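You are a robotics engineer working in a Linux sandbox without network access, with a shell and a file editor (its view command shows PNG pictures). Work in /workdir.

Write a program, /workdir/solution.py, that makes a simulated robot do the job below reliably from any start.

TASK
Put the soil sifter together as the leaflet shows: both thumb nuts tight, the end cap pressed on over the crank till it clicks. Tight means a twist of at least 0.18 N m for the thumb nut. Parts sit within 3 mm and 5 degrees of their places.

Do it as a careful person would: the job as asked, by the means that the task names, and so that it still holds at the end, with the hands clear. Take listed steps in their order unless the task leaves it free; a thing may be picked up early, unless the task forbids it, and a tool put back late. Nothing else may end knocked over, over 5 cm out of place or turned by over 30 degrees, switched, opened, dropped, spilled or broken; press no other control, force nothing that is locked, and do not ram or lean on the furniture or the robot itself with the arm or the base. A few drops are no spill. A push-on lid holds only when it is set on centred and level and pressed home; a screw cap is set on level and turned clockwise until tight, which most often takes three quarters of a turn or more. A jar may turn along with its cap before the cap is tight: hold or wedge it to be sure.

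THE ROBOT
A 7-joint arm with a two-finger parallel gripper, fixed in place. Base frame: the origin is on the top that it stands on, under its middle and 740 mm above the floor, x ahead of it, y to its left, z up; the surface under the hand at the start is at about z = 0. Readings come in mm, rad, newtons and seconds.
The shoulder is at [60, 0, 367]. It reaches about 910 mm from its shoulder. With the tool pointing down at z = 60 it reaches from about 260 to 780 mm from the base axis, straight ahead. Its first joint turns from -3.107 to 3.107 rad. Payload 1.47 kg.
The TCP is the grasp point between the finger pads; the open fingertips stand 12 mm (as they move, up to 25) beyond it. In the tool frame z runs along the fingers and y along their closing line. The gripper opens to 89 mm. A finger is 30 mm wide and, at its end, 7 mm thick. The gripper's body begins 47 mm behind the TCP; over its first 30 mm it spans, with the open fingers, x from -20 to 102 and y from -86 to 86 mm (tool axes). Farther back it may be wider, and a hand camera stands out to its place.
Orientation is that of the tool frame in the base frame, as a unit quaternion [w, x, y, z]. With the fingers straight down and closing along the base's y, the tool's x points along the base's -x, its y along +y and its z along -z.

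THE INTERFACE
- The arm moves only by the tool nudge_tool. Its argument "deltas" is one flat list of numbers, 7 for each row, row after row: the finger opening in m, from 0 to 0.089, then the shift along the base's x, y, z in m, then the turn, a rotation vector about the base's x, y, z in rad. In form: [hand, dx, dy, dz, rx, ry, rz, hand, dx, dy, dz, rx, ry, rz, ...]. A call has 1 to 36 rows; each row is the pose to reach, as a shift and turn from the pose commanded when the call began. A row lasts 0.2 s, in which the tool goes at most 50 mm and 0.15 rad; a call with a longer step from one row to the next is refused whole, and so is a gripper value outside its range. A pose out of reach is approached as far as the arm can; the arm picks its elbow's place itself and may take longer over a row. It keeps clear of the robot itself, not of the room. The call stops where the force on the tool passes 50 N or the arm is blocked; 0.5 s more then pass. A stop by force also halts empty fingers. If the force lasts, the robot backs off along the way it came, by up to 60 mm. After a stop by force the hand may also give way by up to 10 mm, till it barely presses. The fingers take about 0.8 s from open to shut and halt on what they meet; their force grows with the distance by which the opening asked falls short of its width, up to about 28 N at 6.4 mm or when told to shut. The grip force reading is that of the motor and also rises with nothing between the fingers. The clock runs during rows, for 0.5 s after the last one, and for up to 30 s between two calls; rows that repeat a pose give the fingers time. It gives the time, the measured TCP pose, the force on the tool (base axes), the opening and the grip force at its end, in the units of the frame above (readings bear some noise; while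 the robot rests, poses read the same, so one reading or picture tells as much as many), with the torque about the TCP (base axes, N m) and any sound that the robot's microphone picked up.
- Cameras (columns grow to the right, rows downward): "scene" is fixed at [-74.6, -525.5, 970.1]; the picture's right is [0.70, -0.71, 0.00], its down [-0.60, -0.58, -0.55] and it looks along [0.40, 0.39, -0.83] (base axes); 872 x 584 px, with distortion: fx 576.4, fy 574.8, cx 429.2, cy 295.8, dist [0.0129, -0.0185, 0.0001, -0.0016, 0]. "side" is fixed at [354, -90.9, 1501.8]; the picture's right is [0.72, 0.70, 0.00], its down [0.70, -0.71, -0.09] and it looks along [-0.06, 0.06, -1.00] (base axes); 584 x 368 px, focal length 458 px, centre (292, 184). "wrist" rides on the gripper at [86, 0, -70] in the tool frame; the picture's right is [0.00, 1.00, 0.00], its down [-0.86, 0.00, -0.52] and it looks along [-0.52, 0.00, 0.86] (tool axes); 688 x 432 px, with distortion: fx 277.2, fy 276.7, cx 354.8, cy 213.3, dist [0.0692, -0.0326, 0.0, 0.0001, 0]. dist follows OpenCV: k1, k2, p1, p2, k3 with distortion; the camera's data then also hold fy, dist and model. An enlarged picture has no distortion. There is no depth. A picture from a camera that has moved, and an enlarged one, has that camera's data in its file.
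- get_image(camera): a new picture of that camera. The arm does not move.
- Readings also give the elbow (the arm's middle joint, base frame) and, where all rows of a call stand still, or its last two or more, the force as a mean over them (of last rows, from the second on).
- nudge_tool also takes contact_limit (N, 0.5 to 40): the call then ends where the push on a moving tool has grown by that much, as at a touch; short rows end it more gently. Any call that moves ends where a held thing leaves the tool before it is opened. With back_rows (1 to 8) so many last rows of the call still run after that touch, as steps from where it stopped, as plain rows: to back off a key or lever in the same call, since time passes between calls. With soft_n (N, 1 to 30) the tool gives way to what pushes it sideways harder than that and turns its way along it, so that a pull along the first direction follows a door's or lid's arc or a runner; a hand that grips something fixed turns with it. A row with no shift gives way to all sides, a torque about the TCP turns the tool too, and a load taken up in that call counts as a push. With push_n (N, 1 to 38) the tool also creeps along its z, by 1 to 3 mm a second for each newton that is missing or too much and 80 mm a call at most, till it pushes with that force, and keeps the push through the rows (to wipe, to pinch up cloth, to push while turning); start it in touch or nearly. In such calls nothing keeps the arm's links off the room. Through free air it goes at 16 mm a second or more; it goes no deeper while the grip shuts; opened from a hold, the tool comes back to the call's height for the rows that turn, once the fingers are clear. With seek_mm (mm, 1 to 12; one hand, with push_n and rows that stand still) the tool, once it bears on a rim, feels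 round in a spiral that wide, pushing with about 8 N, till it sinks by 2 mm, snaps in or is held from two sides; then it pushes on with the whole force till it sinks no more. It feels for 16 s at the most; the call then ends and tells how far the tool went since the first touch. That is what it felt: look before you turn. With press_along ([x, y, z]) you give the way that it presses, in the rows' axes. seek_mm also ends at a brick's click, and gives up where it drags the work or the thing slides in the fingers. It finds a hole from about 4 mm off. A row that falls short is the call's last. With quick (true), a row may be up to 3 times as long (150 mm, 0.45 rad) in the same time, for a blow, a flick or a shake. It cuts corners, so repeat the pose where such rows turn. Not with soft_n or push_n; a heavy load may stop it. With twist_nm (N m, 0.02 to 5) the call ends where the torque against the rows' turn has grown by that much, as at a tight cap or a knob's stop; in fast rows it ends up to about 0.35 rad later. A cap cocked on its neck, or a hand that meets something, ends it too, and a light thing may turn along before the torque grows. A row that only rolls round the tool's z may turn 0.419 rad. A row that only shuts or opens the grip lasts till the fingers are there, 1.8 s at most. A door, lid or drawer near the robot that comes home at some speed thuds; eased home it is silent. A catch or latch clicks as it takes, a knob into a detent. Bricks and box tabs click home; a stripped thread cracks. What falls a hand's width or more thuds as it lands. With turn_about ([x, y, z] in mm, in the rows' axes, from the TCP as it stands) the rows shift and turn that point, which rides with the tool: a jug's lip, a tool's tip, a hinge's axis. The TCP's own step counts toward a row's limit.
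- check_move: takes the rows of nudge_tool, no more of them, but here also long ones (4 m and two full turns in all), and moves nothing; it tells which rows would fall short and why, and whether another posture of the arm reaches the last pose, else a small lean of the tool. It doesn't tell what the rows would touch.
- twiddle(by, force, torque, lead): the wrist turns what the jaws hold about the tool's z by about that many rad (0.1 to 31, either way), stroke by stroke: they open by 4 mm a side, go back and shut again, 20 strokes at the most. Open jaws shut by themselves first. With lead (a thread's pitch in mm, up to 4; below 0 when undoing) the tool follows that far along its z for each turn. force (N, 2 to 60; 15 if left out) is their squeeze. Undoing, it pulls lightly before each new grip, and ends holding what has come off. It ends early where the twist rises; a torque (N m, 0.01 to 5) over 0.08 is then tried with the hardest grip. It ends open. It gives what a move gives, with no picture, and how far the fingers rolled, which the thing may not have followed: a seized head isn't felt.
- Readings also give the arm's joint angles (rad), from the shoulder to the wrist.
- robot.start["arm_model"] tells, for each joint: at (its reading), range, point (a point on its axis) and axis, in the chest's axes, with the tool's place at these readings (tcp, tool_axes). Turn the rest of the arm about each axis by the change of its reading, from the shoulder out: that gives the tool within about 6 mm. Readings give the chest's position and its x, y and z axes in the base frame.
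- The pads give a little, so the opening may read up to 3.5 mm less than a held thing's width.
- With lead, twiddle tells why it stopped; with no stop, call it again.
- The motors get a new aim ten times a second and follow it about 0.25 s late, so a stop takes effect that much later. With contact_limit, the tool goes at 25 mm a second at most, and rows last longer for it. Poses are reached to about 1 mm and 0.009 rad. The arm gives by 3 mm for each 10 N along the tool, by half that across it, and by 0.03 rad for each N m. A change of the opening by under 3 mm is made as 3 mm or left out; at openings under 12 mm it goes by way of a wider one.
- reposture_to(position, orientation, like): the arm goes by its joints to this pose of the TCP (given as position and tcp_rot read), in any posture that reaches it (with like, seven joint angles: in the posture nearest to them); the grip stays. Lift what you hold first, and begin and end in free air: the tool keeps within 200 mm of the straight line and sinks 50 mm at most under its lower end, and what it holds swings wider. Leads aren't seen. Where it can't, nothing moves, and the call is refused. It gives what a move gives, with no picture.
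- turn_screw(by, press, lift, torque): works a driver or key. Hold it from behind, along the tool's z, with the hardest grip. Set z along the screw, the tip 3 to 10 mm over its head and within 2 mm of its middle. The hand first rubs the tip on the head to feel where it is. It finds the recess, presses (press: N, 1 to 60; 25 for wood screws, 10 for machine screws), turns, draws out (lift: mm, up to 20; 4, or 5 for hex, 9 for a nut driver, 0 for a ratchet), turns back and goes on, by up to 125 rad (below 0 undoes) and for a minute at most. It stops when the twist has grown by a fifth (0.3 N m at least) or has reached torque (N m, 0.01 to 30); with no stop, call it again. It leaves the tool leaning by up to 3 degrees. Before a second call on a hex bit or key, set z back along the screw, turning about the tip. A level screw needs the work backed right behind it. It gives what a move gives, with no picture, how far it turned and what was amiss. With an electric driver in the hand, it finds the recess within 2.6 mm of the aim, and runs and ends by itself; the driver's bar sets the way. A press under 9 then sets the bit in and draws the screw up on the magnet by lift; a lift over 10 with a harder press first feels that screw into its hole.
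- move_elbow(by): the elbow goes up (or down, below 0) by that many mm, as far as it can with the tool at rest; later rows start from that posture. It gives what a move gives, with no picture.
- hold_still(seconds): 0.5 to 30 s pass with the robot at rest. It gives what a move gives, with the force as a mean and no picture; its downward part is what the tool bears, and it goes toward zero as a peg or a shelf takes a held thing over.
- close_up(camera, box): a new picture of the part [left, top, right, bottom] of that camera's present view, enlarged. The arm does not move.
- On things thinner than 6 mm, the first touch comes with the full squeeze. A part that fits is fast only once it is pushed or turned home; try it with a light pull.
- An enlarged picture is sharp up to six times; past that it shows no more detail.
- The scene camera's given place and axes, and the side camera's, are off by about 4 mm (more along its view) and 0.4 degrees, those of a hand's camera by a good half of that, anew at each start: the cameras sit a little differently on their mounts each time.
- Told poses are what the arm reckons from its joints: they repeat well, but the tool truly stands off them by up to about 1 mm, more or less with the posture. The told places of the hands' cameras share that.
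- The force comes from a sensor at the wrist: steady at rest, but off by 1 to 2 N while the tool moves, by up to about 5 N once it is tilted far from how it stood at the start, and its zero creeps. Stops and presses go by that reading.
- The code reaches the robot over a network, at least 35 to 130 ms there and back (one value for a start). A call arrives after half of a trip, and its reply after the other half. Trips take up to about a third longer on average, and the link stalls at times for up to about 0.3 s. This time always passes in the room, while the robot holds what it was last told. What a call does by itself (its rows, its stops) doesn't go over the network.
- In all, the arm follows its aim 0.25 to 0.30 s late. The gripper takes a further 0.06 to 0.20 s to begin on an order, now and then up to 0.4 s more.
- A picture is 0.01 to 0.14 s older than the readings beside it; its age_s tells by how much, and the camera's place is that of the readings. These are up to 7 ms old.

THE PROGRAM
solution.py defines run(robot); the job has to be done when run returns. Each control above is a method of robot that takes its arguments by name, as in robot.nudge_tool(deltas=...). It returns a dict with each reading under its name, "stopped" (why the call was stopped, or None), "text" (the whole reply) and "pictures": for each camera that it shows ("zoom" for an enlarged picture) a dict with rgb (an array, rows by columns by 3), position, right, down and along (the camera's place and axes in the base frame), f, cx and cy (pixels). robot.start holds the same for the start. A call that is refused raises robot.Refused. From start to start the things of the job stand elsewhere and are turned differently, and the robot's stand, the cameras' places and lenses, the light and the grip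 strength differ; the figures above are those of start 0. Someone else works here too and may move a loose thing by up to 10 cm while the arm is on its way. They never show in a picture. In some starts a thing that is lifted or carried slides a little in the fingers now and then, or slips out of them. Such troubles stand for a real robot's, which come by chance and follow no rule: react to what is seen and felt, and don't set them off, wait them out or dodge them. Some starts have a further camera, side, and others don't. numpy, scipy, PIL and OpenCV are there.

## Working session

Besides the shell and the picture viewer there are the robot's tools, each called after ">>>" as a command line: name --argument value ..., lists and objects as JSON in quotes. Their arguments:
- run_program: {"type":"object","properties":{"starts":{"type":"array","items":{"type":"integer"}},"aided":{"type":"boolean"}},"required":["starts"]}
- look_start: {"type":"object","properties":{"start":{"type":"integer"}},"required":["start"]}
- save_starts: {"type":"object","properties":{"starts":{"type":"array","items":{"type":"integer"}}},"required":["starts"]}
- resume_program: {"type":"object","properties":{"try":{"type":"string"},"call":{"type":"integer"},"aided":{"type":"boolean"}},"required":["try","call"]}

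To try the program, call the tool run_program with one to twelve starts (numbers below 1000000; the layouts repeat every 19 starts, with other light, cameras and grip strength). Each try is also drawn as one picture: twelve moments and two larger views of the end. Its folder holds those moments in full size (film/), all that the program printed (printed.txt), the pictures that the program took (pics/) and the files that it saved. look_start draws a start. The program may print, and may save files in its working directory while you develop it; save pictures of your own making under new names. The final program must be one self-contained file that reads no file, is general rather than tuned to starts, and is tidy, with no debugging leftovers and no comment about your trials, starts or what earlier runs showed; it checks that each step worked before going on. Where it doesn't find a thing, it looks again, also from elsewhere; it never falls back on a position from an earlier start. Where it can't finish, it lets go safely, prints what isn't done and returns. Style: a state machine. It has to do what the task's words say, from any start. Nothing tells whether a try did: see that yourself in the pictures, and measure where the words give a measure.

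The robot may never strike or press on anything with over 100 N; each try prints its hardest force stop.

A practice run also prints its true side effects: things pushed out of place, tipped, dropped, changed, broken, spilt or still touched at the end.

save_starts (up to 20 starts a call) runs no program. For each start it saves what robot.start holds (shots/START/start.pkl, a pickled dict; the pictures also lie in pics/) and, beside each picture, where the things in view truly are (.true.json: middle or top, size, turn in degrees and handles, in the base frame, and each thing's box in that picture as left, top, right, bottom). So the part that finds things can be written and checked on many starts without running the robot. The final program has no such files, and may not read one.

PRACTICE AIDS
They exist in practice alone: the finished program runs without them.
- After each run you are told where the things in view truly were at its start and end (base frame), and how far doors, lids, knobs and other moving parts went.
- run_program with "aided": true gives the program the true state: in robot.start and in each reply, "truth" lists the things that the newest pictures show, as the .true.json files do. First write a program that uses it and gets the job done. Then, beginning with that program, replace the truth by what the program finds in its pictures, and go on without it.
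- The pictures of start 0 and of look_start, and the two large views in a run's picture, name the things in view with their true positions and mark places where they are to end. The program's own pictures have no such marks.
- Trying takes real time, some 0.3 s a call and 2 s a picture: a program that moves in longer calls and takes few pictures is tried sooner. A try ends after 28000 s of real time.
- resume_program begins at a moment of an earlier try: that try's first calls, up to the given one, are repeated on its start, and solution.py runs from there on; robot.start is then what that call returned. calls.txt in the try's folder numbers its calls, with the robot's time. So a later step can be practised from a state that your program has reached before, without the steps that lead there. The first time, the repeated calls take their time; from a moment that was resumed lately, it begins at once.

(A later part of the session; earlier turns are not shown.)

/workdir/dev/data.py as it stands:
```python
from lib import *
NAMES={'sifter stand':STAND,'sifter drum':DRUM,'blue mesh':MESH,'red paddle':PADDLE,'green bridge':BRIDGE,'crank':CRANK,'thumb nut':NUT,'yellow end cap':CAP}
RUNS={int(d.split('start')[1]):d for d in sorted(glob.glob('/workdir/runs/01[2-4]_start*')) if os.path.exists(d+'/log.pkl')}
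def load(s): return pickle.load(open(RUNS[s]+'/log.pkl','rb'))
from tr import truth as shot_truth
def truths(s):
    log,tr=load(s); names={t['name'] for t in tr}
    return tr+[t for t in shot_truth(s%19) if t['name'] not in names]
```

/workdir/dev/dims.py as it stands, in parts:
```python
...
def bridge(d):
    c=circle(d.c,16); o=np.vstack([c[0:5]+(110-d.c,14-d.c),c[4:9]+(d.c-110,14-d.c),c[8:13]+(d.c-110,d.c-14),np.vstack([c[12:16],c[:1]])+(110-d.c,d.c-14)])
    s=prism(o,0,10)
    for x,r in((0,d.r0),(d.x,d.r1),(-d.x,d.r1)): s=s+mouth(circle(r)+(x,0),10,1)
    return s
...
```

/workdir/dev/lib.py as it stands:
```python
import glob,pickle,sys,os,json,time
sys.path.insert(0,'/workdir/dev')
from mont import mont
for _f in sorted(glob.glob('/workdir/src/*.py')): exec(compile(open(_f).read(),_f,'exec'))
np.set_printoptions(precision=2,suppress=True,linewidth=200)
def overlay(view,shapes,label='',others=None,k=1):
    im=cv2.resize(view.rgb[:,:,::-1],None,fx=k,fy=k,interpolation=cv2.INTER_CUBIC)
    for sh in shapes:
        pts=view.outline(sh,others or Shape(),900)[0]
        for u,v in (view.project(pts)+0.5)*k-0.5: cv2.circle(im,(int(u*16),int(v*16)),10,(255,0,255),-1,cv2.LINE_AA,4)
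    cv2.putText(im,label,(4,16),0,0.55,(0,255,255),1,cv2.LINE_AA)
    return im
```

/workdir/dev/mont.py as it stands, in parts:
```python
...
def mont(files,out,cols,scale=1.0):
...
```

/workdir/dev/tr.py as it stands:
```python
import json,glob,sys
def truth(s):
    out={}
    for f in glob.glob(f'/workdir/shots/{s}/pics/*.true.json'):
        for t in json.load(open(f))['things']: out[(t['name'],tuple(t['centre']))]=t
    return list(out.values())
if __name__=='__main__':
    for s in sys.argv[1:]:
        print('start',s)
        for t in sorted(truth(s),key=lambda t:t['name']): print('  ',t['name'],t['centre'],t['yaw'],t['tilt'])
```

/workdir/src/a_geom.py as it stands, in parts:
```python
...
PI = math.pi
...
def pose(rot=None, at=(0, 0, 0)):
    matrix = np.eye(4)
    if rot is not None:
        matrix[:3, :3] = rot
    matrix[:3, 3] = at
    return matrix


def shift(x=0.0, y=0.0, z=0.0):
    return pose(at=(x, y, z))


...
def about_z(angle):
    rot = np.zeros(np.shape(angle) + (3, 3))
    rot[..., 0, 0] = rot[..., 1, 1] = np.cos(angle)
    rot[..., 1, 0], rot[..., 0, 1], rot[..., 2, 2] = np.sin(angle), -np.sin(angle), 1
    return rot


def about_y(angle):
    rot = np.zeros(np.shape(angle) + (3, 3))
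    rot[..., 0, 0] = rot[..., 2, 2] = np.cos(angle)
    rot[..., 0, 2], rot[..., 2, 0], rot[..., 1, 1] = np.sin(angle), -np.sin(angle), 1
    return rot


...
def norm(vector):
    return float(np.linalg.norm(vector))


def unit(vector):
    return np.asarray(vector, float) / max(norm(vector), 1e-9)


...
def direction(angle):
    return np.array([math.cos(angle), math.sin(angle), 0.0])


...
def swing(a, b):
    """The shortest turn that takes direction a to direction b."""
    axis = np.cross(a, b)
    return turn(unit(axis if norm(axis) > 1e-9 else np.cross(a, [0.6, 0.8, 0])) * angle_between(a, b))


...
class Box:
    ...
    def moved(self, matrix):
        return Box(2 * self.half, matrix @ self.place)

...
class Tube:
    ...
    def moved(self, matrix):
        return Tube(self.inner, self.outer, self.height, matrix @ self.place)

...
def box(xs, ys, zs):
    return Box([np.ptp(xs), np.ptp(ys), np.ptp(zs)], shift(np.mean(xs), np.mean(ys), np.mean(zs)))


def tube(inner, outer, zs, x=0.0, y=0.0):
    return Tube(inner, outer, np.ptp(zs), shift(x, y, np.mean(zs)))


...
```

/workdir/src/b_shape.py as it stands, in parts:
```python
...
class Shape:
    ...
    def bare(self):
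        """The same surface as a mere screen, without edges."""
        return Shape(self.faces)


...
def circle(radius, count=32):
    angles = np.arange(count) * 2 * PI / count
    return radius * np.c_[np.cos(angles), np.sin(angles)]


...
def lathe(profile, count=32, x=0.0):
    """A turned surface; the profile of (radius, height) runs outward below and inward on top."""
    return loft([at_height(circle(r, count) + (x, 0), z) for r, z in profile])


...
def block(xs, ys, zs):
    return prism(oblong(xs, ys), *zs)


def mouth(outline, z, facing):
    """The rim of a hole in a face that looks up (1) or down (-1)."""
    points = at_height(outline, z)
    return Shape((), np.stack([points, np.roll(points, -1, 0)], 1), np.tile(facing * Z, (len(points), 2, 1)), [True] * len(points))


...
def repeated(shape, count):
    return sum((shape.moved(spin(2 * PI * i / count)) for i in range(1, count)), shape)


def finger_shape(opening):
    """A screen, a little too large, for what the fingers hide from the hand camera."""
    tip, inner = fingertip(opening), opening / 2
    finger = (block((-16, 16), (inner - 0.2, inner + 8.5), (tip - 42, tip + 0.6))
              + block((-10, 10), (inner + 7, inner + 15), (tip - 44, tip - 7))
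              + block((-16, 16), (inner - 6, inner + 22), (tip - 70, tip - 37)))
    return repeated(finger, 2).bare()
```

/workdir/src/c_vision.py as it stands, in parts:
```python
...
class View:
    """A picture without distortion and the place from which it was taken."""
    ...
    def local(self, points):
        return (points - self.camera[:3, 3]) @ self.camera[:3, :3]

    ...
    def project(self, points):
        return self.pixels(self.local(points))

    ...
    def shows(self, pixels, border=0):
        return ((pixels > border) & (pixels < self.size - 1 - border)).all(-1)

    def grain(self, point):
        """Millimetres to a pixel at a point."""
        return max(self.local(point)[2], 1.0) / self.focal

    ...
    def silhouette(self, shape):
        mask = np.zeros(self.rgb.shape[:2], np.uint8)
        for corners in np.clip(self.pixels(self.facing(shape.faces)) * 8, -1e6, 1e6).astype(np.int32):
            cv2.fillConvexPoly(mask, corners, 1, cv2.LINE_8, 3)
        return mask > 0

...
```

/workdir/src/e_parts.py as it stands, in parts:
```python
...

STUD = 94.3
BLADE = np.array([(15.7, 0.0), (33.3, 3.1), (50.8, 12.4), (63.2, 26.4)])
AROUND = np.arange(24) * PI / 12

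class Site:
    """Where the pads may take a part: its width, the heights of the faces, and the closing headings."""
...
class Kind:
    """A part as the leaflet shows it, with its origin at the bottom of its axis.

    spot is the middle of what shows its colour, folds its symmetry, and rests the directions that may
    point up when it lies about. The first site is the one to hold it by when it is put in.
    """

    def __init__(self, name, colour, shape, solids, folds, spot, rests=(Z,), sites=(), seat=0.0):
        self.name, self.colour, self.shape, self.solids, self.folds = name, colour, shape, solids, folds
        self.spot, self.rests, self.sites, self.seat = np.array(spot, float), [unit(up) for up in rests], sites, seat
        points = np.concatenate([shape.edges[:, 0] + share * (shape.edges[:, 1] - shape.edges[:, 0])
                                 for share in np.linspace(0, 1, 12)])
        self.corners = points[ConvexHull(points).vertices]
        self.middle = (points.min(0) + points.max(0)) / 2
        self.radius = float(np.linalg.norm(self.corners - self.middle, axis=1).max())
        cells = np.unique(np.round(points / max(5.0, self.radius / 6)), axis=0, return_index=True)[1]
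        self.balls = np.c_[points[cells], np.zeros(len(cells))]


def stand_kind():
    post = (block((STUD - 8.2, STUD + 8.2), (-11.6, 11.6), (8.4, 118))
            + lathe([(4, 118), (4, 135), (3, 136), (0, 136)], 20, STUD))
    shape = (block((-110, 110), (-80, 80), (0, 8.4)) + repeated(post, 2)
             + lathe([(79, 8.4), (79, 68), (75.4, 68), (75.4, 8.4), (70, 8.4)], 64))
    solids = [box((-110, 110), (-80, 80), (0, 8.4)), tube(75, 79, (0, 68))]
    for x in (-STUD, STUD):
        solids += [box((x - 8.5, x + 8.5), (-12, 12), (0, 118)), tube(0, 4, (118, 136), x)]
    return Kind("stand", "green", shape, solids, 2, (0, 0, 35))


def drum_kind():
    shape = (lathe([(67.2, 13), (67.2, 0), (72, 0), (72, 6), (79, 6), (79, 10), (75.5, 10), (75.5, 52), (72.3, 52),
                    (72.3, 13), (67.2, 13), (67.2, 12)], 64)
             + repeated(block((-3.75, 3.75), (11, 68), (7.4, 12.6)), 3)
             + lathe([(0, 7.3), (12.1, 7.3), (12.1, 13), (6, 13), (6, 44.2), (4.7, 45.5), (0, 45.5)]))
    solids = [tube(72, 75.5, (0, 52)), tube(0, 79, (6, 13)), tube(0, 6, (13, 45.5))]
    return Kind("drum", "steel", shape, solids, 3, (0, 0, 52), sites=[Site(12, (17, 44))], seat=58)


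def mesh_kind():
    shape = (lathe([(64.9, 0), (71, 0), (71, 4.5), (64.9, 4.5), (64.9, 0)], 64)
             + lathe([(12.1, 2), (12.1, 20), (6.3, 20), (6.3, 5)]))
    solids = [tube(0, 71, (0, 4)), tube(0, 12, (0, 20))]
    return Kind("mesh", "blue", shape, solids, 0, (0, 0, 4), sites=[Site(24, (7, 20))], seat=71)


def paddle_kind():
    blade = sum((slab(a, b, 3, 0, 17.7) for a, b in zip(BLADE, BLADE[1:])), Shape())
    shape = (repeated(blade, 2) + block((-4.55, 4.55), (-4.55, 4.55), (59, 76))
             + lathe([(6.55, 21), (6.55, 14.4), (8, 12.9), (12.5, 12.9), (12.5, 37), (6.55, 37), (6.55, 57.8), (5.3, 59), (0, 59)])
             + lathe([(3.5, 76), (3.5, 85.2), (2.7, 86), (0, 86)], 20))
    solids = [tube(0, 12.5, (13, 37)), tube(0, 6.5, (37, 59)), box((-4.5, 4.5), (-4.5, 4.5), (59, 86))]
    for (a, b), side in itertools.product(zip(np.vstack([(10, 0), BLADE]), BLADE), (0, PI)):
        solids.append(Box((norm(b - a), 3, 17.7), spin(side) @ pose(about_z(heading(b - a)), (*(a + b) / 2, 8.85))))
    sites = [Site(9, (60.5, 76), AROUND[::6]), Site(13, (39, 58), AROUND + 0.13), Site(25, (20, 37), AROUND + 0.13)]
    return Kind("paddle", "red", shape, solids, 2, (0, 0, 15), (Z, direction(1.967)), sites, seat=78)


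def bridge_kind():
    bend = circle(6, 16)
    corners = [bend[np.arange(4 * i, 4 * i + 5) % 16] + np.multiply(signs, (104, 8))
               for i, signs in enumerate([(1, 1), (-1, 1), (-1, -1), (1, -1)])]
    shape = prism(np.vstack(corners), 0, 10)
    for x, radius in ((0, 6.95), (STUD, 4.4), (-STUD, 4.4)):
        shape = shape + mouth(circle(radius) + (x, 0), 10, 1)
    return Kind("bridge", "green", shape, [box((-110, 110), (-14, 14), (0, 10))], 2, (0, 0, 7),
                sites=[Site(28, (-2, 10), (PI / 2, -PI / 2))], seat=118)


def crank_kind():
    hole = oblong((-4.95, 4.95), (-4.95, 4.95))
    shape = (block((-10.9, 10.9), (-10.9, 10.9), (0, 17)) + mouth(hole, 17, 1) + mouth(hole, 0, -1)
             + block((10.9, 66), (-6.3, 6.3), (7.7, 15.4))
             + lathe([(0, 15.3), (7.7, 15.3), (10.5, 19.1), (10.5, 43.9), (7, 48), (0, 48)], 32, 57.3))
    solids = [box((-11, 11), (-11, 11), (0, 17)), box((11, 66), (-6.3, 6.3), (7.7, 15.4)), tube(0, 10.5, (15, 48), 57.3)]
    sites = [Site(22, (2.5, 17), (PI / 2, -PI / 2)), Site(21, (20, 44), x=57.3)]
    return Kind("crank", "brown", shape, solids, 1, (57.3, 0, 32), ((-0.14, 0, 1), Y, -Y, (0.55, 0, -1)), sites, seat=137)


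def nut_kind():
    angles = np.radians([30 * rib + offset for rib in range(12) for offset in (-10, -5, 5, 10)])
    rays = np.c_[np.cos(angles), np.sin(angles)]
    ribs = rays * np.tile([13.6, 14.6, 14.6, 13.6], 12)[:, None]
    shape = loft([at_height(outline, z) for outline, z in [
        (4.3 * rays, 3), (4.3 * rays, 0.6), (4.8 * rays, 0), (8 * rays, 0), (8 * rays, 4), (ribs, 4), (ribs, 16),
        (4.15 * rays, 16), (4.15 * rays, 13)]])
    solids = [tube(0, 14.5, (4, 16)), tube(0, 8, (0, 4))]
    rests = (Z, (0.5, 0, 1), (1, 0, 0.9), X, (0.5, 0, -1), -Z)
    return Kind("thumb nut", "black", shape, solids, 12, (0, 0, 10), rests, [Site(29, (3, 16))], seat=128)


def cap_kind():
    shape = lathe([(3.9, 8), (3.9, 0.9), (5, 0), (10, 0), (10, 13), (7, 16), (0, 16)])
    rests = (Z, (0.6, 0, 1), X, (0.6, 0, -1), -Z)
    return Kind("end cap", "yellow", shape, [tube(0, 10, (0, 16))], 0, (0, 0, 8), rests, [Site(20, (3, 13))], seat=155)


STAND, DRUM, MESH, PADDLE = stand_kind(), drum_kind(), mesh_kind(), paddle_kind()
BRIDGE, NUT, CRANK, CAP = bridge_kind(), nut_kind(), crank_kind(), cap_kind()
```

View /tmp/a.png

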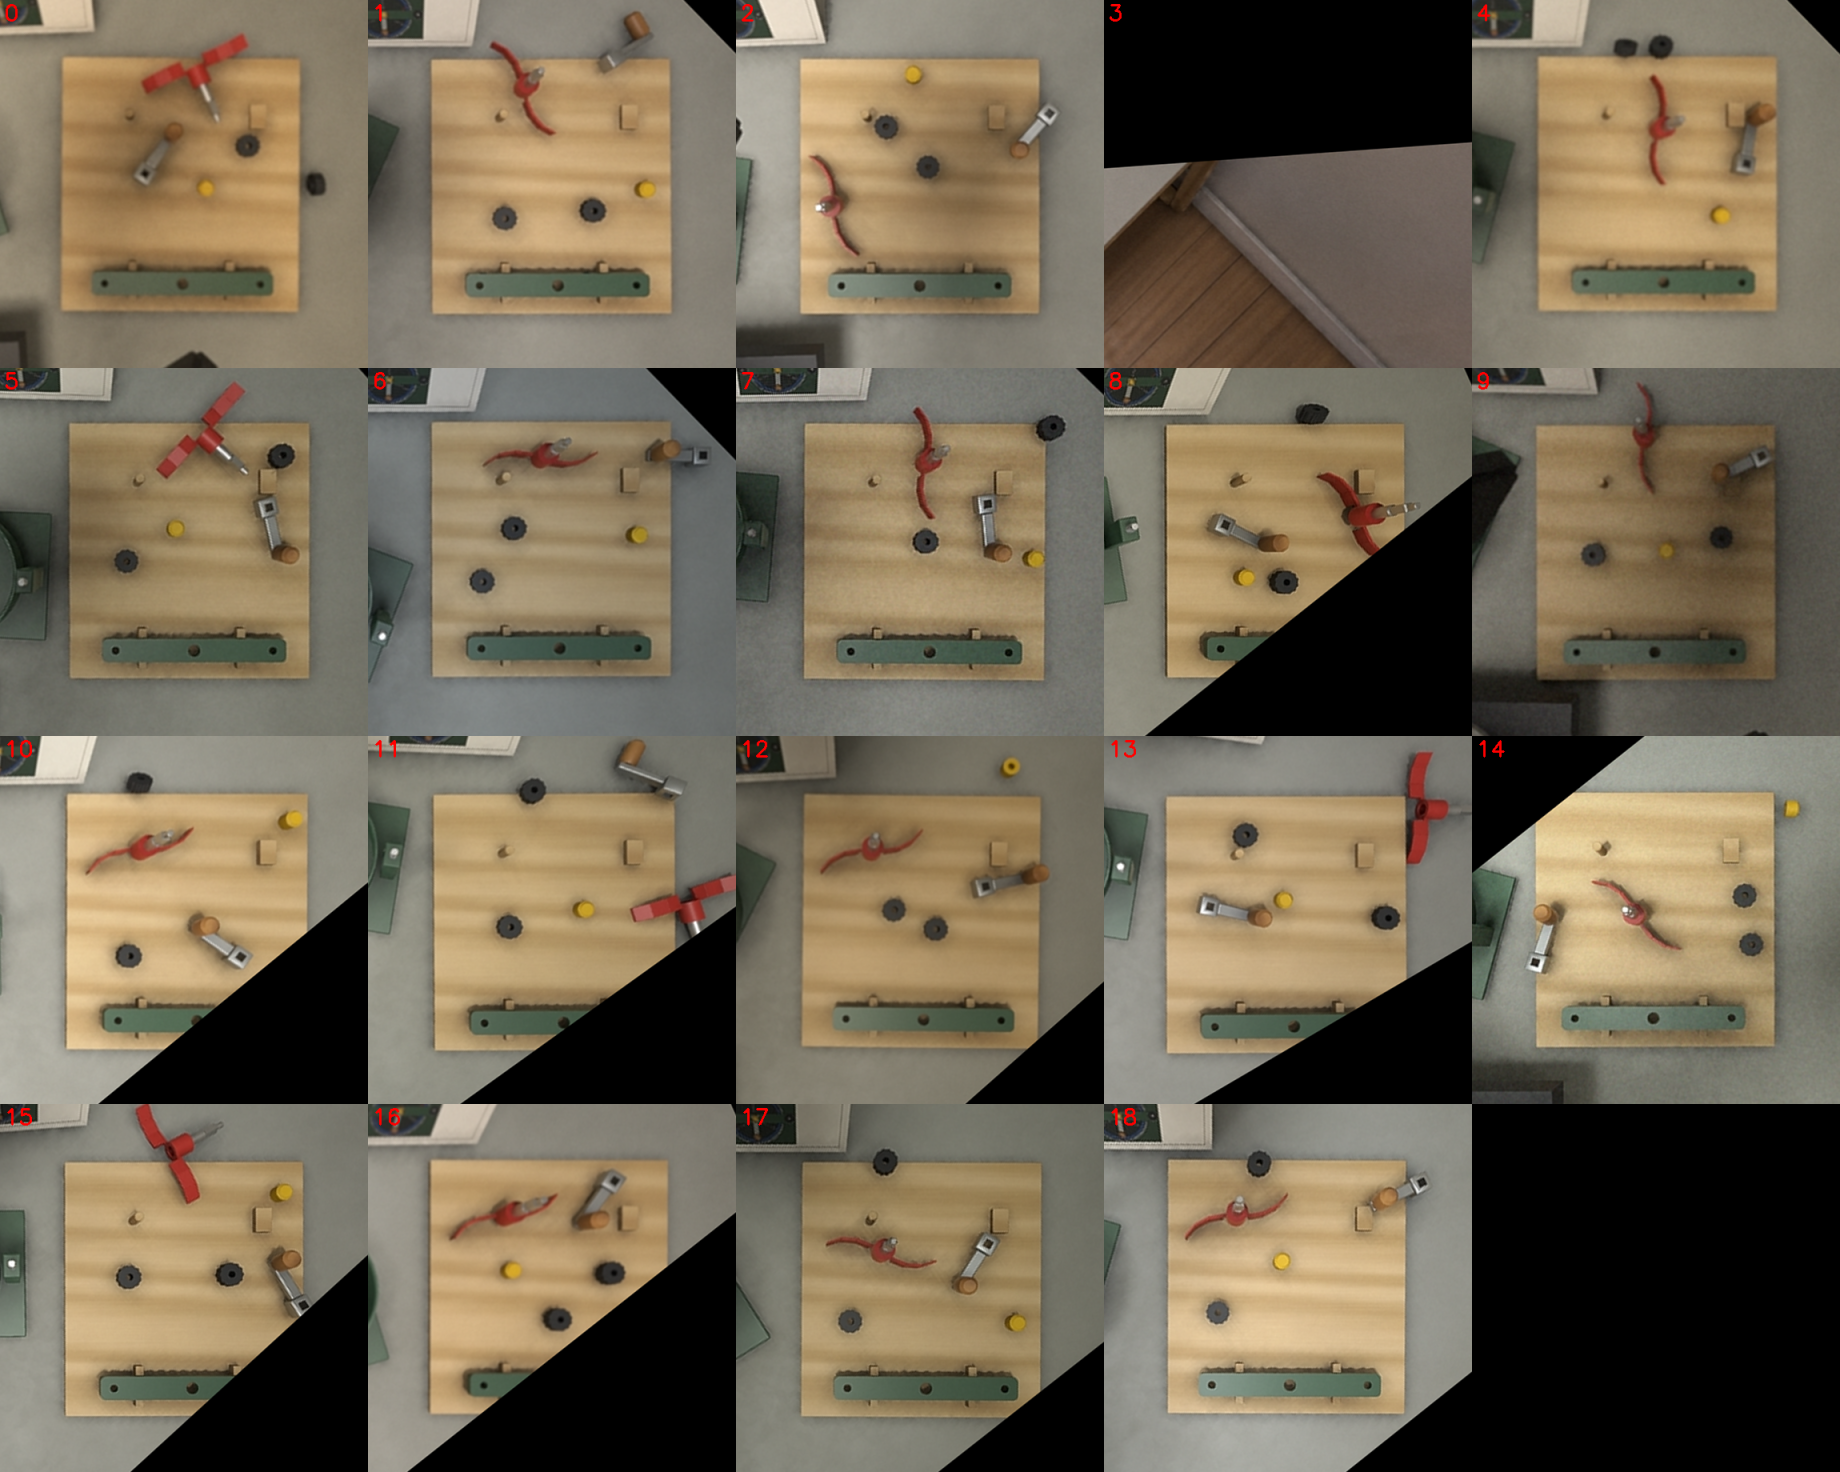

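```bash
cd /workdir/dev && cat > t7.py <<'E'
from data import *
def chroma(t): return np.stack([t[...,0]-t[...,1],t[...,2]-t[...,1],t.mean(-1)],-1)
for s in RUNS:
    log,tr=load(s)
    vs=[View(l[3]) for l in log if l[0]=='survey']
    c=np.concatenate([chroma(v.tone)[:250:4,::4].reshape(-1,3) for v in vs])
    m=np.zeros(2)
    for r in (0.3,0.2,0.12,0.08): 
        sel=(np.linalg.norm(c[:,:2]-m,axis=1)<r)&(c[:,2]>4.6); m=np.median(c[sel,:2],0)
    lev=[np.median(chroma(v.tone)[:250,:,2]) for v in vs]
    out=f'{s} cast {m} lev {np.median(c[sel,2]):.2f} '
    for name,off in (('yellow end cap',(0,0,4)),('thumb nut',(9,0,7)),('red paddle',(0,0,-15)),('green bridge',(0,0,5)),('blue mesh',(0,0,0))):
        l=[l for l in log if l[0]==name]
        if not l: continue
        v=View(l[0][3]); t=l[0][1]; p=np.array(t['centre'])+off
        if name=='green bridge': p=p+30*direction(math.radians(t['yaw']))
        u,w=v.project(p).astype(int); cc=chroma(v.tone)
        if not v.shows(np.array([u,w]),5): continue
        out+=f' {name.split()[0]} {np.median(cc[w-3:w+4,u-3:u+4].reshape(-1,3),0)-np.r_[m,np.median(cc[...,2])]}'
    print(out)
E
python3 t7.py
```

```text
19 cast [ 0.08 -0.14] lev 5.07  yellow [ 0.19 -0.74 -0.11] thumb [-0.    0.06 -0.59] red [ 0.04 -0.04 -0.16] green [-0.17 -0.11 -0.64] blue [ 0.05 -0.02 -1.35]
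20 cast [ 0.04 -0.07] lev 5.04  yellow [ 0.19 -0.8  -0.15] thumb [-0.02  0.05 -0.73] red [ 0.03 -0.03 -0.25] green [-0.1  -0.04 -0.37] blue [-0.32  0.46 -0.06]
21 cast [ 0.04 -0.07] lev 5.13  yellow [ 0.19 -0.89 -0.19] thumb [-0.01  0.05 -0.52] red [ 0.39 -0.12 -0.66] green [-0.17 -0.11 -0.59] blue [ 0.04 -0.01 -1.59]
22 cast [ 0.02 -0.07] lev 5.16  yellow [ 0.19 -0.82 -0.13] thumb [-0.    0.03 -0.87] red [0.   0.04 0.26] green [-0.14 -0.05 -0.3 ] blue [-0.34  0.46 -0.25]
23 cast [ 0.04 -0.1 ] lev 5.02  yellow [ 0.18 -0.86 -0.3 ] thumb [-0.01  0.04 -1.  ] red [ 0.01  0.02 -0.26] green [-0.12 -0.04 -0.48] blue [-0.29  0.46 -0.36]
24 cast [ 0.   -0.07] lev 5.01  yellow [ 0.19 -0.73 -0.1 ] thumb [ 0.    0.04 -0.79] red [ 0.02  0.02 -0.1 ] green [-0.16 -0.11 -0.6 ] blue [-0.26  0.46 -1.13]
25 cast [-0.03 -0.01] lev 5.07  yellow [ 0.2  -0.84 -0.19] thumb [ 0.    0.01 -0.64] red [ 0.85 -0.04 -0.46] green [-0.11 -0.05 -0.41] blue [-0.31  0.46 -0.07]
26 cast [ 0.   -0.05] lev 5.03  yellow [ 0.17 -0.63  0.03] thumb [ 0.    0.02 -0.6 ] red [ 0.59 -0.07 -0.51] green [-0.13 -0.06 -0.48] blue [-0.01  0.06 -1.61]
27 cast [-0.02 -0.09] lev 5.05  yellow [ 0.16 -0.56  0.17] thumb [ 0.    0.06 -1.24] red [0.   0.05 0.61] green [-0.22 -0.12 -0.4 ] blue [-0.32  0.46 -0.37]
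28 cast [ 0.03 -0.08] lev 4.87  yellow [ 0.19 -0.9  -0.16] thumb [-0.02  0.05 -0.75] red [ 0.35 -0.02 -0.6 ] green [-0.17 -0.06 -0.37] blue [-0.    0.06 -1.43]
29 cast [ 0.02 -0.06] lev 5.26  yellow [ 0.18 -0.77 -0.02] thumb [-0.    0.03 -0.9 ] red [-0.    0.04  0.32] green [-0.15 -0.07 -0.3 ] blue [ 0.12 -0.16 -0.74]
30 cast [ 0.01 -0.08] lev 5.04  yellow [ 0.19 -0.79 -0.17] thumb [-0.01  0.04 -0.64] red [-0.    0.05  0.48] green [-0.15 -0.08 -0.65] blue [ 0.07 -0.04 -1.13]
31 cast [ 0.04 -0.11] lev 5.01  yellow [ 0.25 -0.65 -0.75] thumb [-0.    0.04 -0.64] red [ 0.28 -0.09 -0.49] green [-0.17 -0.1  -0.66] blue [-0.03  0.24 -1.41]
32 cast [ 0.01 -0.05] lev 5.13  yellow [ 0.2  -0.82 -0.11] thumb [ 0.    0.03 -0.74] red [ 0.02 -0.   -0.09] green [-0.12 -0.05 -0.28] blue [-0.05  0.3  -1.59]
33 cast [-0.   -0.07] lev 5.22  yellow [ 0.21 -0.89 -0.12] thumb [-0.01  0.03 -0.49] red [ 0.41 -0.16 -0.54] green [-0.2  -0.11 -0.36] blue [-0.02  0.07 -1.63]
34 cast [ 0.01 -0.07] lev 5.05  yellow [ 0.19 -0.74 -0.03] thumb [ 0.    0.03 -0.71] red [ 0.02  0.02 -0.  ] green [-0.15 -0.07 -0.37] blue [-0.    0.05 -1.43]
35 cast [ 0.02 -0.07] lev 5.11  yellow [ 0.2  -0.78 -0.1 ] thumb [-0.01  0.04 -0.56] red [ 0.01  0.02 -0.03] green [-0.14 -0.06 -0.26] blue [-0.39  0.48 -0.27]
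36 cast [ 0.   -0.08] lev 4.98  yellow [ 0.2  -0.8  -0.11] thumb [-0.    0.04 -0.69] red [ 0.34 -0.14 -0.56] green [-0.1  -0.04 -0.34] blue [ 0.01  0.11 -1.13]
37 cast [ 0.   -0.05] lev 5.19  yellow [ 0.21 -0.88 -0.14] thumb [-0.01  0.03 -0.58] red [ 0.47 -0.16 -0.63] green [-0.2  -0.12 -0.34] blue [-0.03  0.19 -1.79]
38 cast [ 0.03 -0.1 ] lev 5.05  yellow [ 0.19 -0.86 -0.1 ] thumb [-0.    0.05 -0.61] red [ 0.03 -0.02 -0.19] green [-0.17 -0.1  -0.64] blue [ 0.04  0.04 -1.54]
41 cast [ 0.05 -0.06] lev 5.12  yellow [ 0.18 -0.84 -0.12] thumb [-0.    0.03 -0.89] red [-0.    0.04  0.41] green [-0.14 -0.07 -0.3 ] blue [-0.37  0.48 -0.28]
46 cast [ 0.01 -0.09] lev 5.00  yellow [ 0.16 -0.54  0.16] thumb [-0.    0.04 -0.92] red [0.   0.05 0.61] green [-0.22 -0.12 -0.4 ] blue [ 0.06 -0.01 -1.01]
```

```bash
cd /workdir/dev && python3 - <<'E'
from data import *
ims=[]
for s in (30,25):
    log,tr=load(s)
    ims+=[cv2.resize(l[3]['rgb'][:,:,::-1],(688,432)) for l in log if l[0]!='survey'][1:]
mont(ims,'/tmp/a.png',6,0.45)
E
```

```text
(no output)
```

View /tmp/a.png

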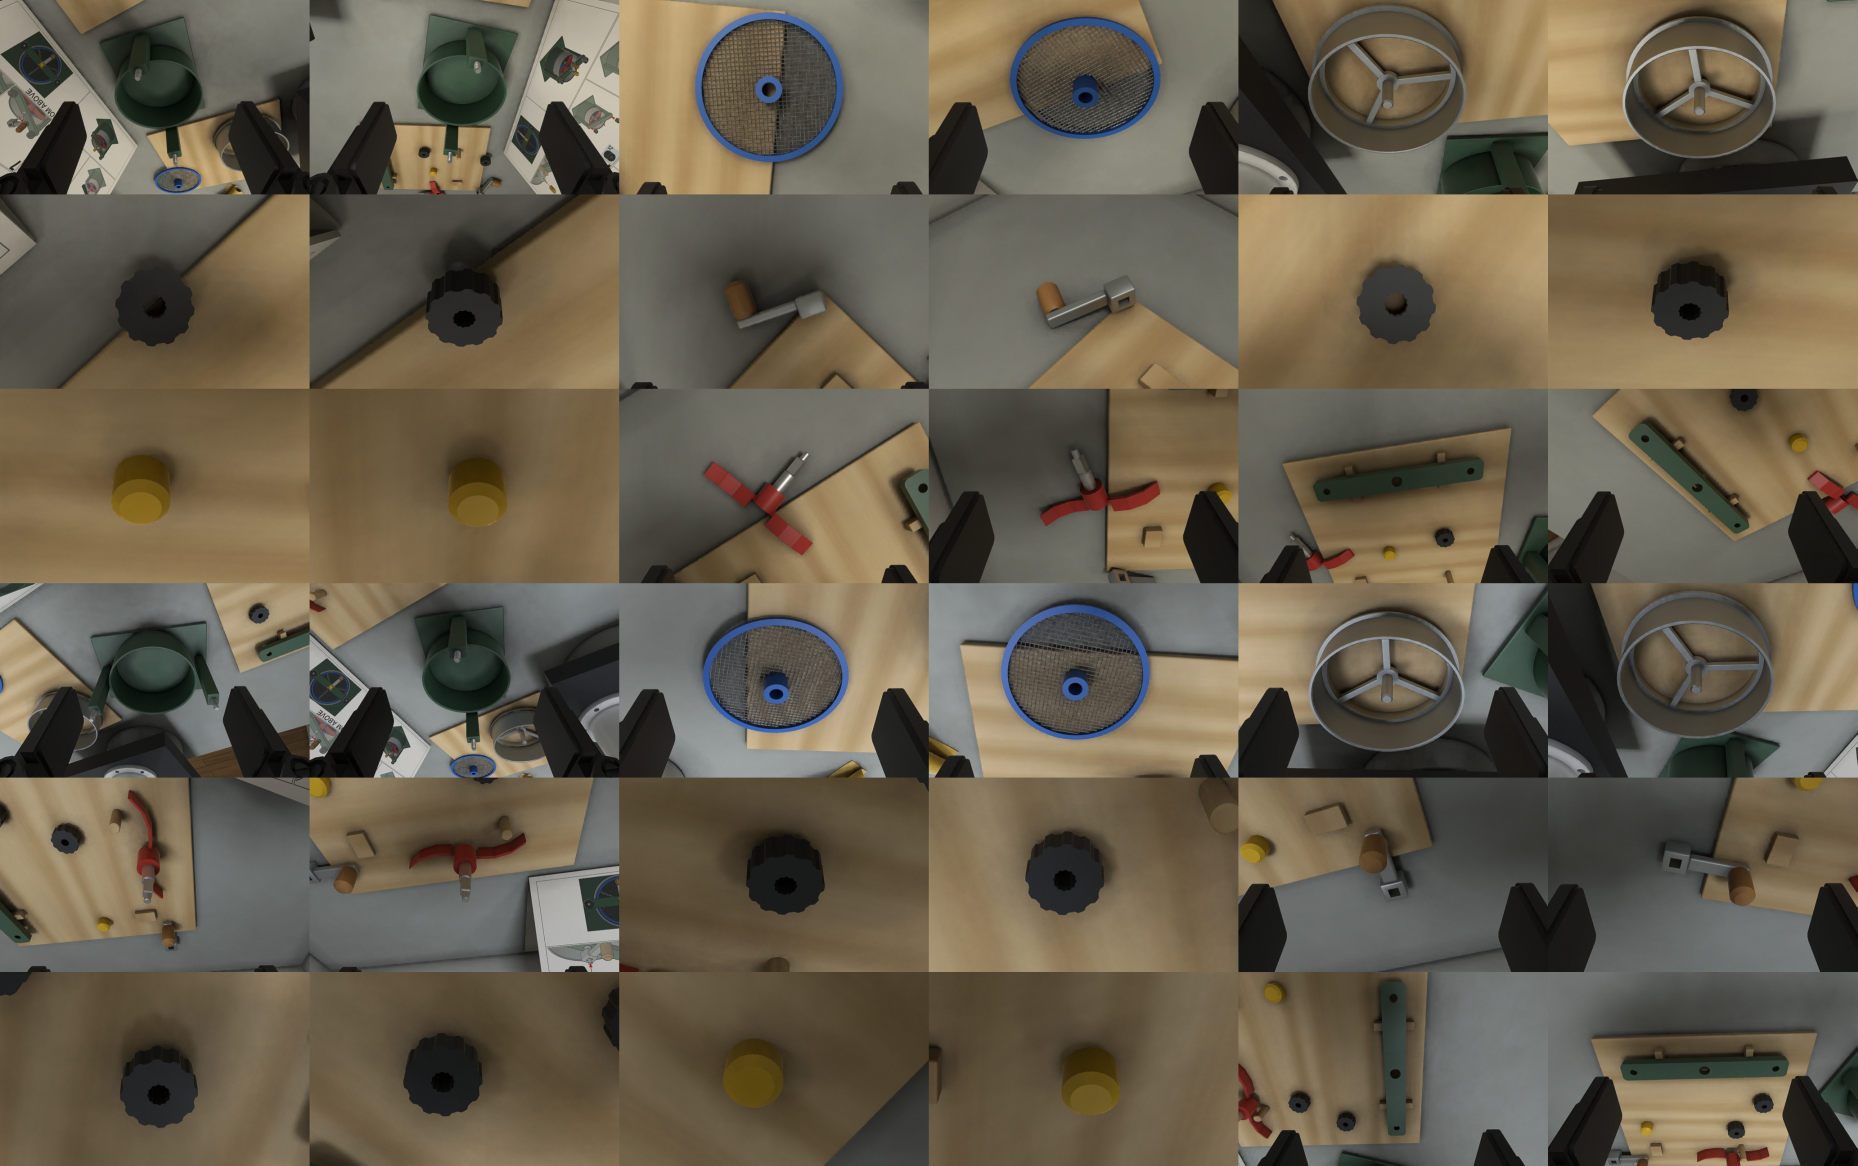

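```bash
cd /workdir/dev && cat > t8.py <<'E'
from data import *
def chroma(v):
    t=np.log(cv2.GaussianBlur(v.rgb.astype(np.float32),(0,0),1.0)+6); return np.stack([t[...,0]-t[...,1],t[...,2]-t[...,1],t.mean(-1)],-1)
pts={k:[] for k in ('knob','wood','cap','nut','bridge','table')}
for s in RUNS:
    log,tr=load(s)
    vs=[View(l[3]) for l in log if l[0]=='survey']
    c=np.concatenate([chroma(v)[:250:4,::4].reshape(-1,3) for v in vs])
    m=np.zeros(2)
    for r in (0.3,0.2,0.12,0.08): 
        sel=(np.linalg.norm(c[:,:2]-m,axis=1)<r)&(c[:,2]>4.4); m=np.median(c[sel,:2],0)
    for l in log:
        v=View(l[3]); cc=chroma(v)-np.r_[m,0]
        def add(k,p):
            px=v.project(np.array(p,float))
            if v.shows(px,3) and not v.silhouette(finger_shape(89).moved(l[2]))[int(px[1]),int(px[0])]: pts[k].append(cc[int(px[1]+.5),int(px[0]+.5)])
        for t in l[4]:
            c=np.array(t['centre'])
            if t['name']=='crank' and t['tilt']<12 and l[0] in('crank','survey'): add('knob',c+31*direction(math.radians(t['yaw']))+(0,0,12))
            if t['name']=='yellow end cap' and l[0] in('yellow end cap','survey'): add('cap',c)
            if t['name']=='thumb nut' and l[0] in('thumb nut','survey'): add('nut',c+(8,0,6))
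            if t['name']=='green bridge' and l[0] in('green bridge','survey'): add('bridge',c+30*direction(math.radians(t['yaw']))+(0,0,4))
            if t['name'].startswith('right') and l[0]!='sifter stand':
                for _ in range(8): add('wood',c*(1,1,0)+np.r_[np.random.uniform(-130,130,2),9])
                for _ in range(2): add('table',c*(1,1,0)+about_z(math.radians(t['yaw']+90))@np.r_[np.random.uniform(-130,130),-190,0])
im=np.full((900,1800,3),255,np.uint8)
col={'knob':(0,0,255),'wood':(120,200,200),'cap':(0,160,255),'nut':(0,0,0),'bridge':(0,160,0),'table':(200,150,150)}
for x in np.arange(-0.5,1,0.1): cv2.line(im,(int(300+600*x),0),(int(300+600*x),900),(230,230,230)); cv2.putText(im,f'{x:.1f}',(int(290+600*x),890),0,0.4,(0,0,0))
for y in np.arange(-2,0.3,0.1): cv2.line(im,(0,int(120-400*y)),(1800,int(120-400*y)),(230,230,230)); cv2.putText(im,f'{y:.1f}',(0,int(120-400*y)),0,0.4,(0,0,0))
for x in np.arange(3,5.7,0.25): cv2.putText(im,f'{x:.2f}',(int(1000+300*(x-3)),890),0,0.4,(0,0,0))
for k in ('wood','table','knob','cap','nut','bridge'):
    for u,v,l in pts[k]:
        cv2.circle(im,(int(300+600*u),int(120-400*v)),2,col[k],-1); cv2.circle(im,(int(1000+300*(l-3)),int(120-400*v)),2,col[k],-1)
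cv2.imwrite('/tmp/a.png',im)
E
python3 t8.py
```

```text
(no output)
```

View /tmp/a.png

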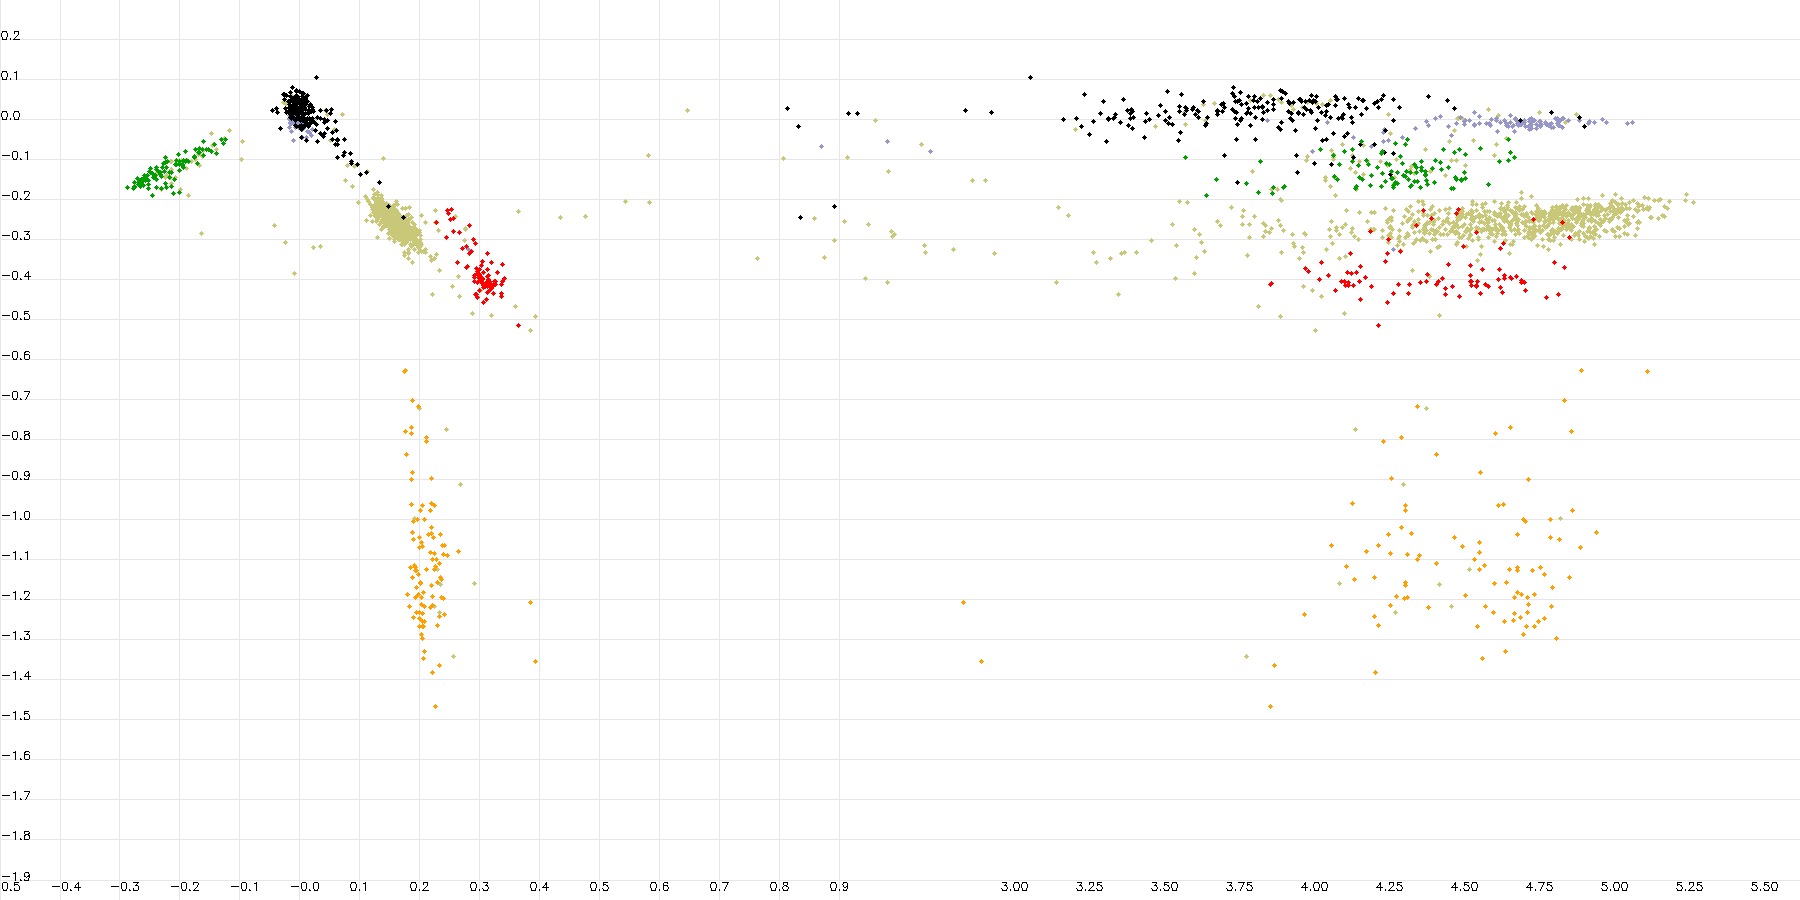

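```bash
cd /workdir && python3 - <<'E'
import re
s=open('src/e_parts.py').read()
s=s.replace('''    spot is the middle of what shows its colour, folds its symmetry, and rests the directions that may
    point up when it lies about. The first site is the one to hold it by when it is put in.
    """

    def __init__(self, name, colour, shape, solids, folds, spot, rests=(Z,), sites=(), seat=0.0):
        self.name, self.colour, self.shape, self.solids, self.folds = name, colour, shape, solids, folds
        self.spot, self.rests, self.sites, self.seat = np.array(spot, float), [unit(up) for up in rests], sites, seat
''','''    mark is the piece that shows its colour, folds its symmetry (0 if round), and rests the directions
    that may point up when it lies about. The first site is the one to hold it by when it is put in.
    """

    def __init__(self, name, colour, shape, solids, folds, mark=None, rests=(Z,), sites=(), seat=0.0):
        self.name, self.colour, self.shape, self.solids, self.folds = name, colour, shape, solids, folds
        self.mark, self.rests, self.sites, self.seat = mark or shape, [unit(up) for up in rests], sites, seat
''')
s=s.replace('solids, 2, (0, 0, 35))','solids, 2, block((-110, 110), (-80, 80), (0, 30)))')
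s=s.replace('solids, 3, (0, 0, 52), sites=','solids, 3, lathe([(76.5, 52), (71.5, 52)], 64), sites=')
s=s.replace('solids, 0, (0, 0, 4), sites=','solids, 0, sites=')
s=s.replace('''    return Kind("paddle", "red", shape, solids, 2, (0, 0, 15), (Z''','''    mark = repeated(blade, 2) + lathe([(0, 13), (12.5, 13), (12.5, 37), (0, 37)])
    return Kind("paddle", "red", shape, solids, 2, mark, (Z''')
s=s.replace(''', 2, (0, 0, 7),
                sites=''',''', 2,
                sites=''')
s=s.replace('''    shape = (block((-10.9, 10.9), (-10.9, 10.9), (0, 17)) + mouth(hole, 17, 1) + mouth(hole, 0, -1)
             + block((10.9, 66), (-6.3, 6.3), (7.7, 15.4))
             + lathe([(0, 15.3), (7.7, 15.3), (10.5, 19.1), (10.5, 43.9), (7, 48), (0, 48)], 32, 57.3))
''','''    knob = lathe([(0, 15.3), (7.7, 15.3), (10.5, 19.1), (10.5, 43.9), (7, 48), (0, 48)], 32, 57.3)
    shape = (block((-10.9, 10.9), (-10.9, 10.9), (0, 17)) + mouth(hole, 17, 1) + mouth(hole, 0, -1)
             + block((10.9, 66), (-6.3, 6.3), (7.7, 15.4)) + knob)
''')
s=s.replace('solids, 1, (57.3, 0, 32), ((','solids, 1, knob, ((')
s=s.replace('solids, 12, (0, 0, 10), rests, [Site(29, (3, 16))], seat','solids, 12, None, rests, [Site(29, (3, 16))], seat')
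s=s.replace('], 0, (0, 0, 8), rests,','], 0, None, rests,')
s=s.replace('''STAND, DRUM, MESH, PADDLE = stand_kind()''','''def board_kind(fitted):
    """A parts board; one of the two is fitted with a peg, a block and two bars for the bridge."""
    solids = [box((-160, 160), (-150, 150), (0, BOARD_TOP))]
    if fitted:
        solids += [tube(0, 6, (0, 38), 86, 66), box((70, 100), (-106, -84), (0, 18))]
        solids += [box((-146, -96), (y - 6, y + 6), (0, 21)) for y in (-60, 60)]
    return Kind("board", "wood", block((-160, 160), (-150, 150), (0, BOARD_TOP)), solids, 1)


def leaflet_kind():
    """The leaflet on its easel, with the origin at the middle of its foot and x pointing behind it."""
    lean = pose(about_y(0.52))
    face = block((0, 2), (-210, 210), (2, 304)).moved(lean)
    solids = [box((-2, 120), (-214, 214), (-20, 310)).moved(lean), box((0, 200), (-214, 214), (0, 10))]
    return Kind("leaflet", "white", face, solids, 1, block((0, 14), (-210, 210), (0, 10)))


BOARDS, LEAFLET = (board_kind(False), board_kind(True)), leaflet_kind()
STAND, DRUM, MESH, PADDLE = stand_kind()''')
s=s.replace('STUD = 94.3\n','STUD = 94.3\nBOARD_TOP = 9.0\n')
open('src/e_parts.py','w').write(s)
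E
cat > src/g_find.py <<'E'


# ---------------------------------------------------------------- finding things

def tints(rgb, blur):
    """Per pixel: the logarithms of red to green, of blue to green, and of the brightness."""
    logs = np.log(cv2.GaussianBlur(rgb.astype(np.float32), (0, 0), blur) + 6)
    return np.stack([logs[..., 0] - logs[..., 1], logs[..., 2] - logs[..., 1], logs.mean(-1)], -1)


def colour_cast(views):
    """The tint of grey things in this light."""
    samples = np.concatenate([tints(view.rgb, 1.0)[::4, ::4].reshape(-1, 3) for view in views])
    samples, cast = samples[samples[:, 2] > np.percentile(samples[:, 2], 35), :2], np.zeros(2)
    for radius in (0.3, 0.2, 0.12, 0.08):
        cast = np.median(samples[np.linalg.norm(samples - cast, axis=1) < radius], 0)
    return np.r_[cast, 0].astype(np.float32)


def ramp(value, zero, one):
    return np.clip((value - zero) / (one - zero), 0, 1)


def grown(mask, cells):
    return cv2.dilate(mask, cv2.getStructuringElement(cv2.MORPH_ELLIPSE, (2 * round(cells) + 1,) * 2))


def likeness(colour, tint, cell):
    """How much each cell of a chart looks like a colour, from 0 to 1."""
    red, blue, light = np.moveaxis(tint, -1, 0)
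    if colour == "green":
        return ramp(red, -0.05, -0.12) * ramp(blue, 0.15, 0.05)
    if colour == "blue":
        return ramp(blue, 0.12, 0.3)
    if colour == "red":
        return ramp(red + 0.45 * blue, 0.25, 0.45)
    if colour == "yellow":
        return ramp(blue + red, -0.25, -0.45)
    if colour == "wood":
        return ramp(red, 0.05, 0.11) * ramp(blue, -0.08, -0.17) * ramp(blue, -0.6, -0.45)
    if colour == "brown":
        near_red = grown(likeness("red", tint, cell), 5 / cell)
        return ramp(red + 0.45 * blue, 0.07, 0.115) * ramp(red, 0.17, 0.23) * ramp(blue, -0.1, -0.2) * (1 - near_red)
    if colour == "steel":
        slope = np.hypot(*np.gradient(light)) / cell
        return slope / (slope + 0.03)
    square = np.ones((round(50 / cell),) * 2, np.uint8)
    if colour == "white":
        return ramp(light - cv2.morphologyEx(cv2.medianBlur(light, 5), cv2.MORPH_ERODE, square), 0.1, 0.4) * ramp(blue, -0.17, -0.1)
    shade = cv2.morphologyEx(light, cv2.MORPH_CLOSE, square) - light
    return ramp(shade, 0.15, 0.5) * ramp(np.hypot(red, 0.7 * blue), 0.16, 0.08)


class Chart:
    """What some views show of a colour, laid onto a square of a level plane."""

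    def __init__(self, views, cast, colour, middle, half, screen):
        self.cell = float(np.clip(half / 150, 1.0, 2.5))
        ticks = np.arange(-half, half, self.cell)
        self.points = middle + ticks[:, None, None] * Y + ticks[None, :, None] * X
        self.sum, self.count = np.zeros((2, len(ticks), len(ticks)), np.float32)
        for view in views:
            pixels = view.project(self.points).astype(np.float32)
            free = (~view.silhouette(view.screen + screen)).astype(np.float32)
            seen = cv2.remap(free, pixels, None, cv2.INTER_NEAREST) * (view.local(self.points)[..., 2] > 20)
            if seen.any():
                tint = tints(view.rgb, max(0.6, 0.4 * self.cell / view.grain(self.points[seen > 0].mean(0)))) - cast
                tint = cv2.remap(tint, pixels, None, cv2.INTER_LINEAR, borderMode=cv2.BORDER_REPLICATE)
                self.sum += seen * likeness(colour, tint, self.cell)
                self.count += seen

    def contrast(self, mark):
        """For each cell: how much more of the colour lies under a mark set there than round it."""
        half = int((np.abs(mark.faces[..., :2]).max() + 14) / self.cell)
        inside = np.zeros((2 * half + 1,) * 2, np.uint8)
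        for corners in ((mark.faces[..., :2] / self.cell + half) * 8).astype(np.int32):
            cv2.fillConvexPoly(inside, corners, 1, cv2.LINE_8, 3)

        def mean(mask):
            weights = mask.astype(np.float32) / mask.sum()
            total, count = (cv2.filter2D(a, -1, weights, borderType=cv2.BORDER_CONSTANT) for a in (self.sum, self.count))
            return total / (count + 0.3)

        return mean(inside) - mean(grown(inside, 12 / self.cell) - grown(inside, 4 / self.cell))


def attitudes(kind, up):
    """The distinct ways in which a kind may be turned while the given direction of it points up."""
    folds = (kind.folds or 24) if abs(up[2]) > 0.999 else 1
    step = 3 if kind.radius > 100 else 2 if kind.radius > 30 else 0.5
    return [pose(about_z(angle) @ swing(up, Z)) for angle in np.arange(0, 2 * PI / folds - 1e-6, PI / 6 / step / (1 + (step < 1)))]


def guesses(kind, views, cast, middle, half, screen, allowed, ground=BOARD_TOP / 2):
    """For each attitude of a kind: the pose at which its colour stands out most, and by how much."""
    found = []
    spot = (kind.mark.faces.min((0, 1)) + kind.mark.faces.max((0, 1))) / 2
    for up in kind.rests:
        level = ground + spot @ up - (kind.corners @ up).min()
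        chart = Chart(views, cast, kind.colour, np.r_[middle[:2], level], half, screen)
        open_cells = allowed(chart.points)
        for turned in attitudes(kind, up):
            turned = turned @ shift(*-spot)
            contrast = np.where(open_cells, chart.contrast(kind.mark.moved(turned)), -1)
            peak = np.unravel_index(contrast.argmax(), contrast.shape)
            found.append((float(contrast[peak]), shift(*chart.points[peak]) @ turned))
    return sorted(found, key=lambda guess: -guess[0])
E
cd dev && cat > t9.py <<'E'
from data import *
ROBOT=(block((-142,142),(-134,218),(0,100))+lathe([(0,100),(70,100),(70,300),(0,300)],12,60)).bare()
def survey_views(log): return [View(l[3],None,finger_shape(89).moved(l[2])) for l in log if l[0]=='survey']
if __name__=='__main__':
  for s in [int(a) for a in sys.argv[1:]]:
    log,tr=load(s); vs=survey_views(log); cast=colour_cast(vs); ims=[]
    for col,z in (('green',15),('white',5),('wood',9),('steel',58),('blue',12),('red',20),('black',14),('brown',30),('yellow',14)):
        t0=time.time(); c=Chart(vs,cast,col,np.array([300,-100,z]),700,ROBOT); 
        im=(255*c.sum/(c.count+0.3)).astype(np.uint8); im=np.dstack([np.where(c.count==0,80,im),im,im]).astype(np.uint8)
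        im=np.ascontiguousarray(im.transpose(1,0,2)[::-1,::-1][:400]); cv2.putText(im,f'{s} {col} {time.time()-t0:.2f}',(5,20),0,0.6,(0,255,255),1); ims.append(im)
    mont(ims,'/tmp/a.png',3,1)
E
python3 t9.py 31
```

```text
(no output)
```

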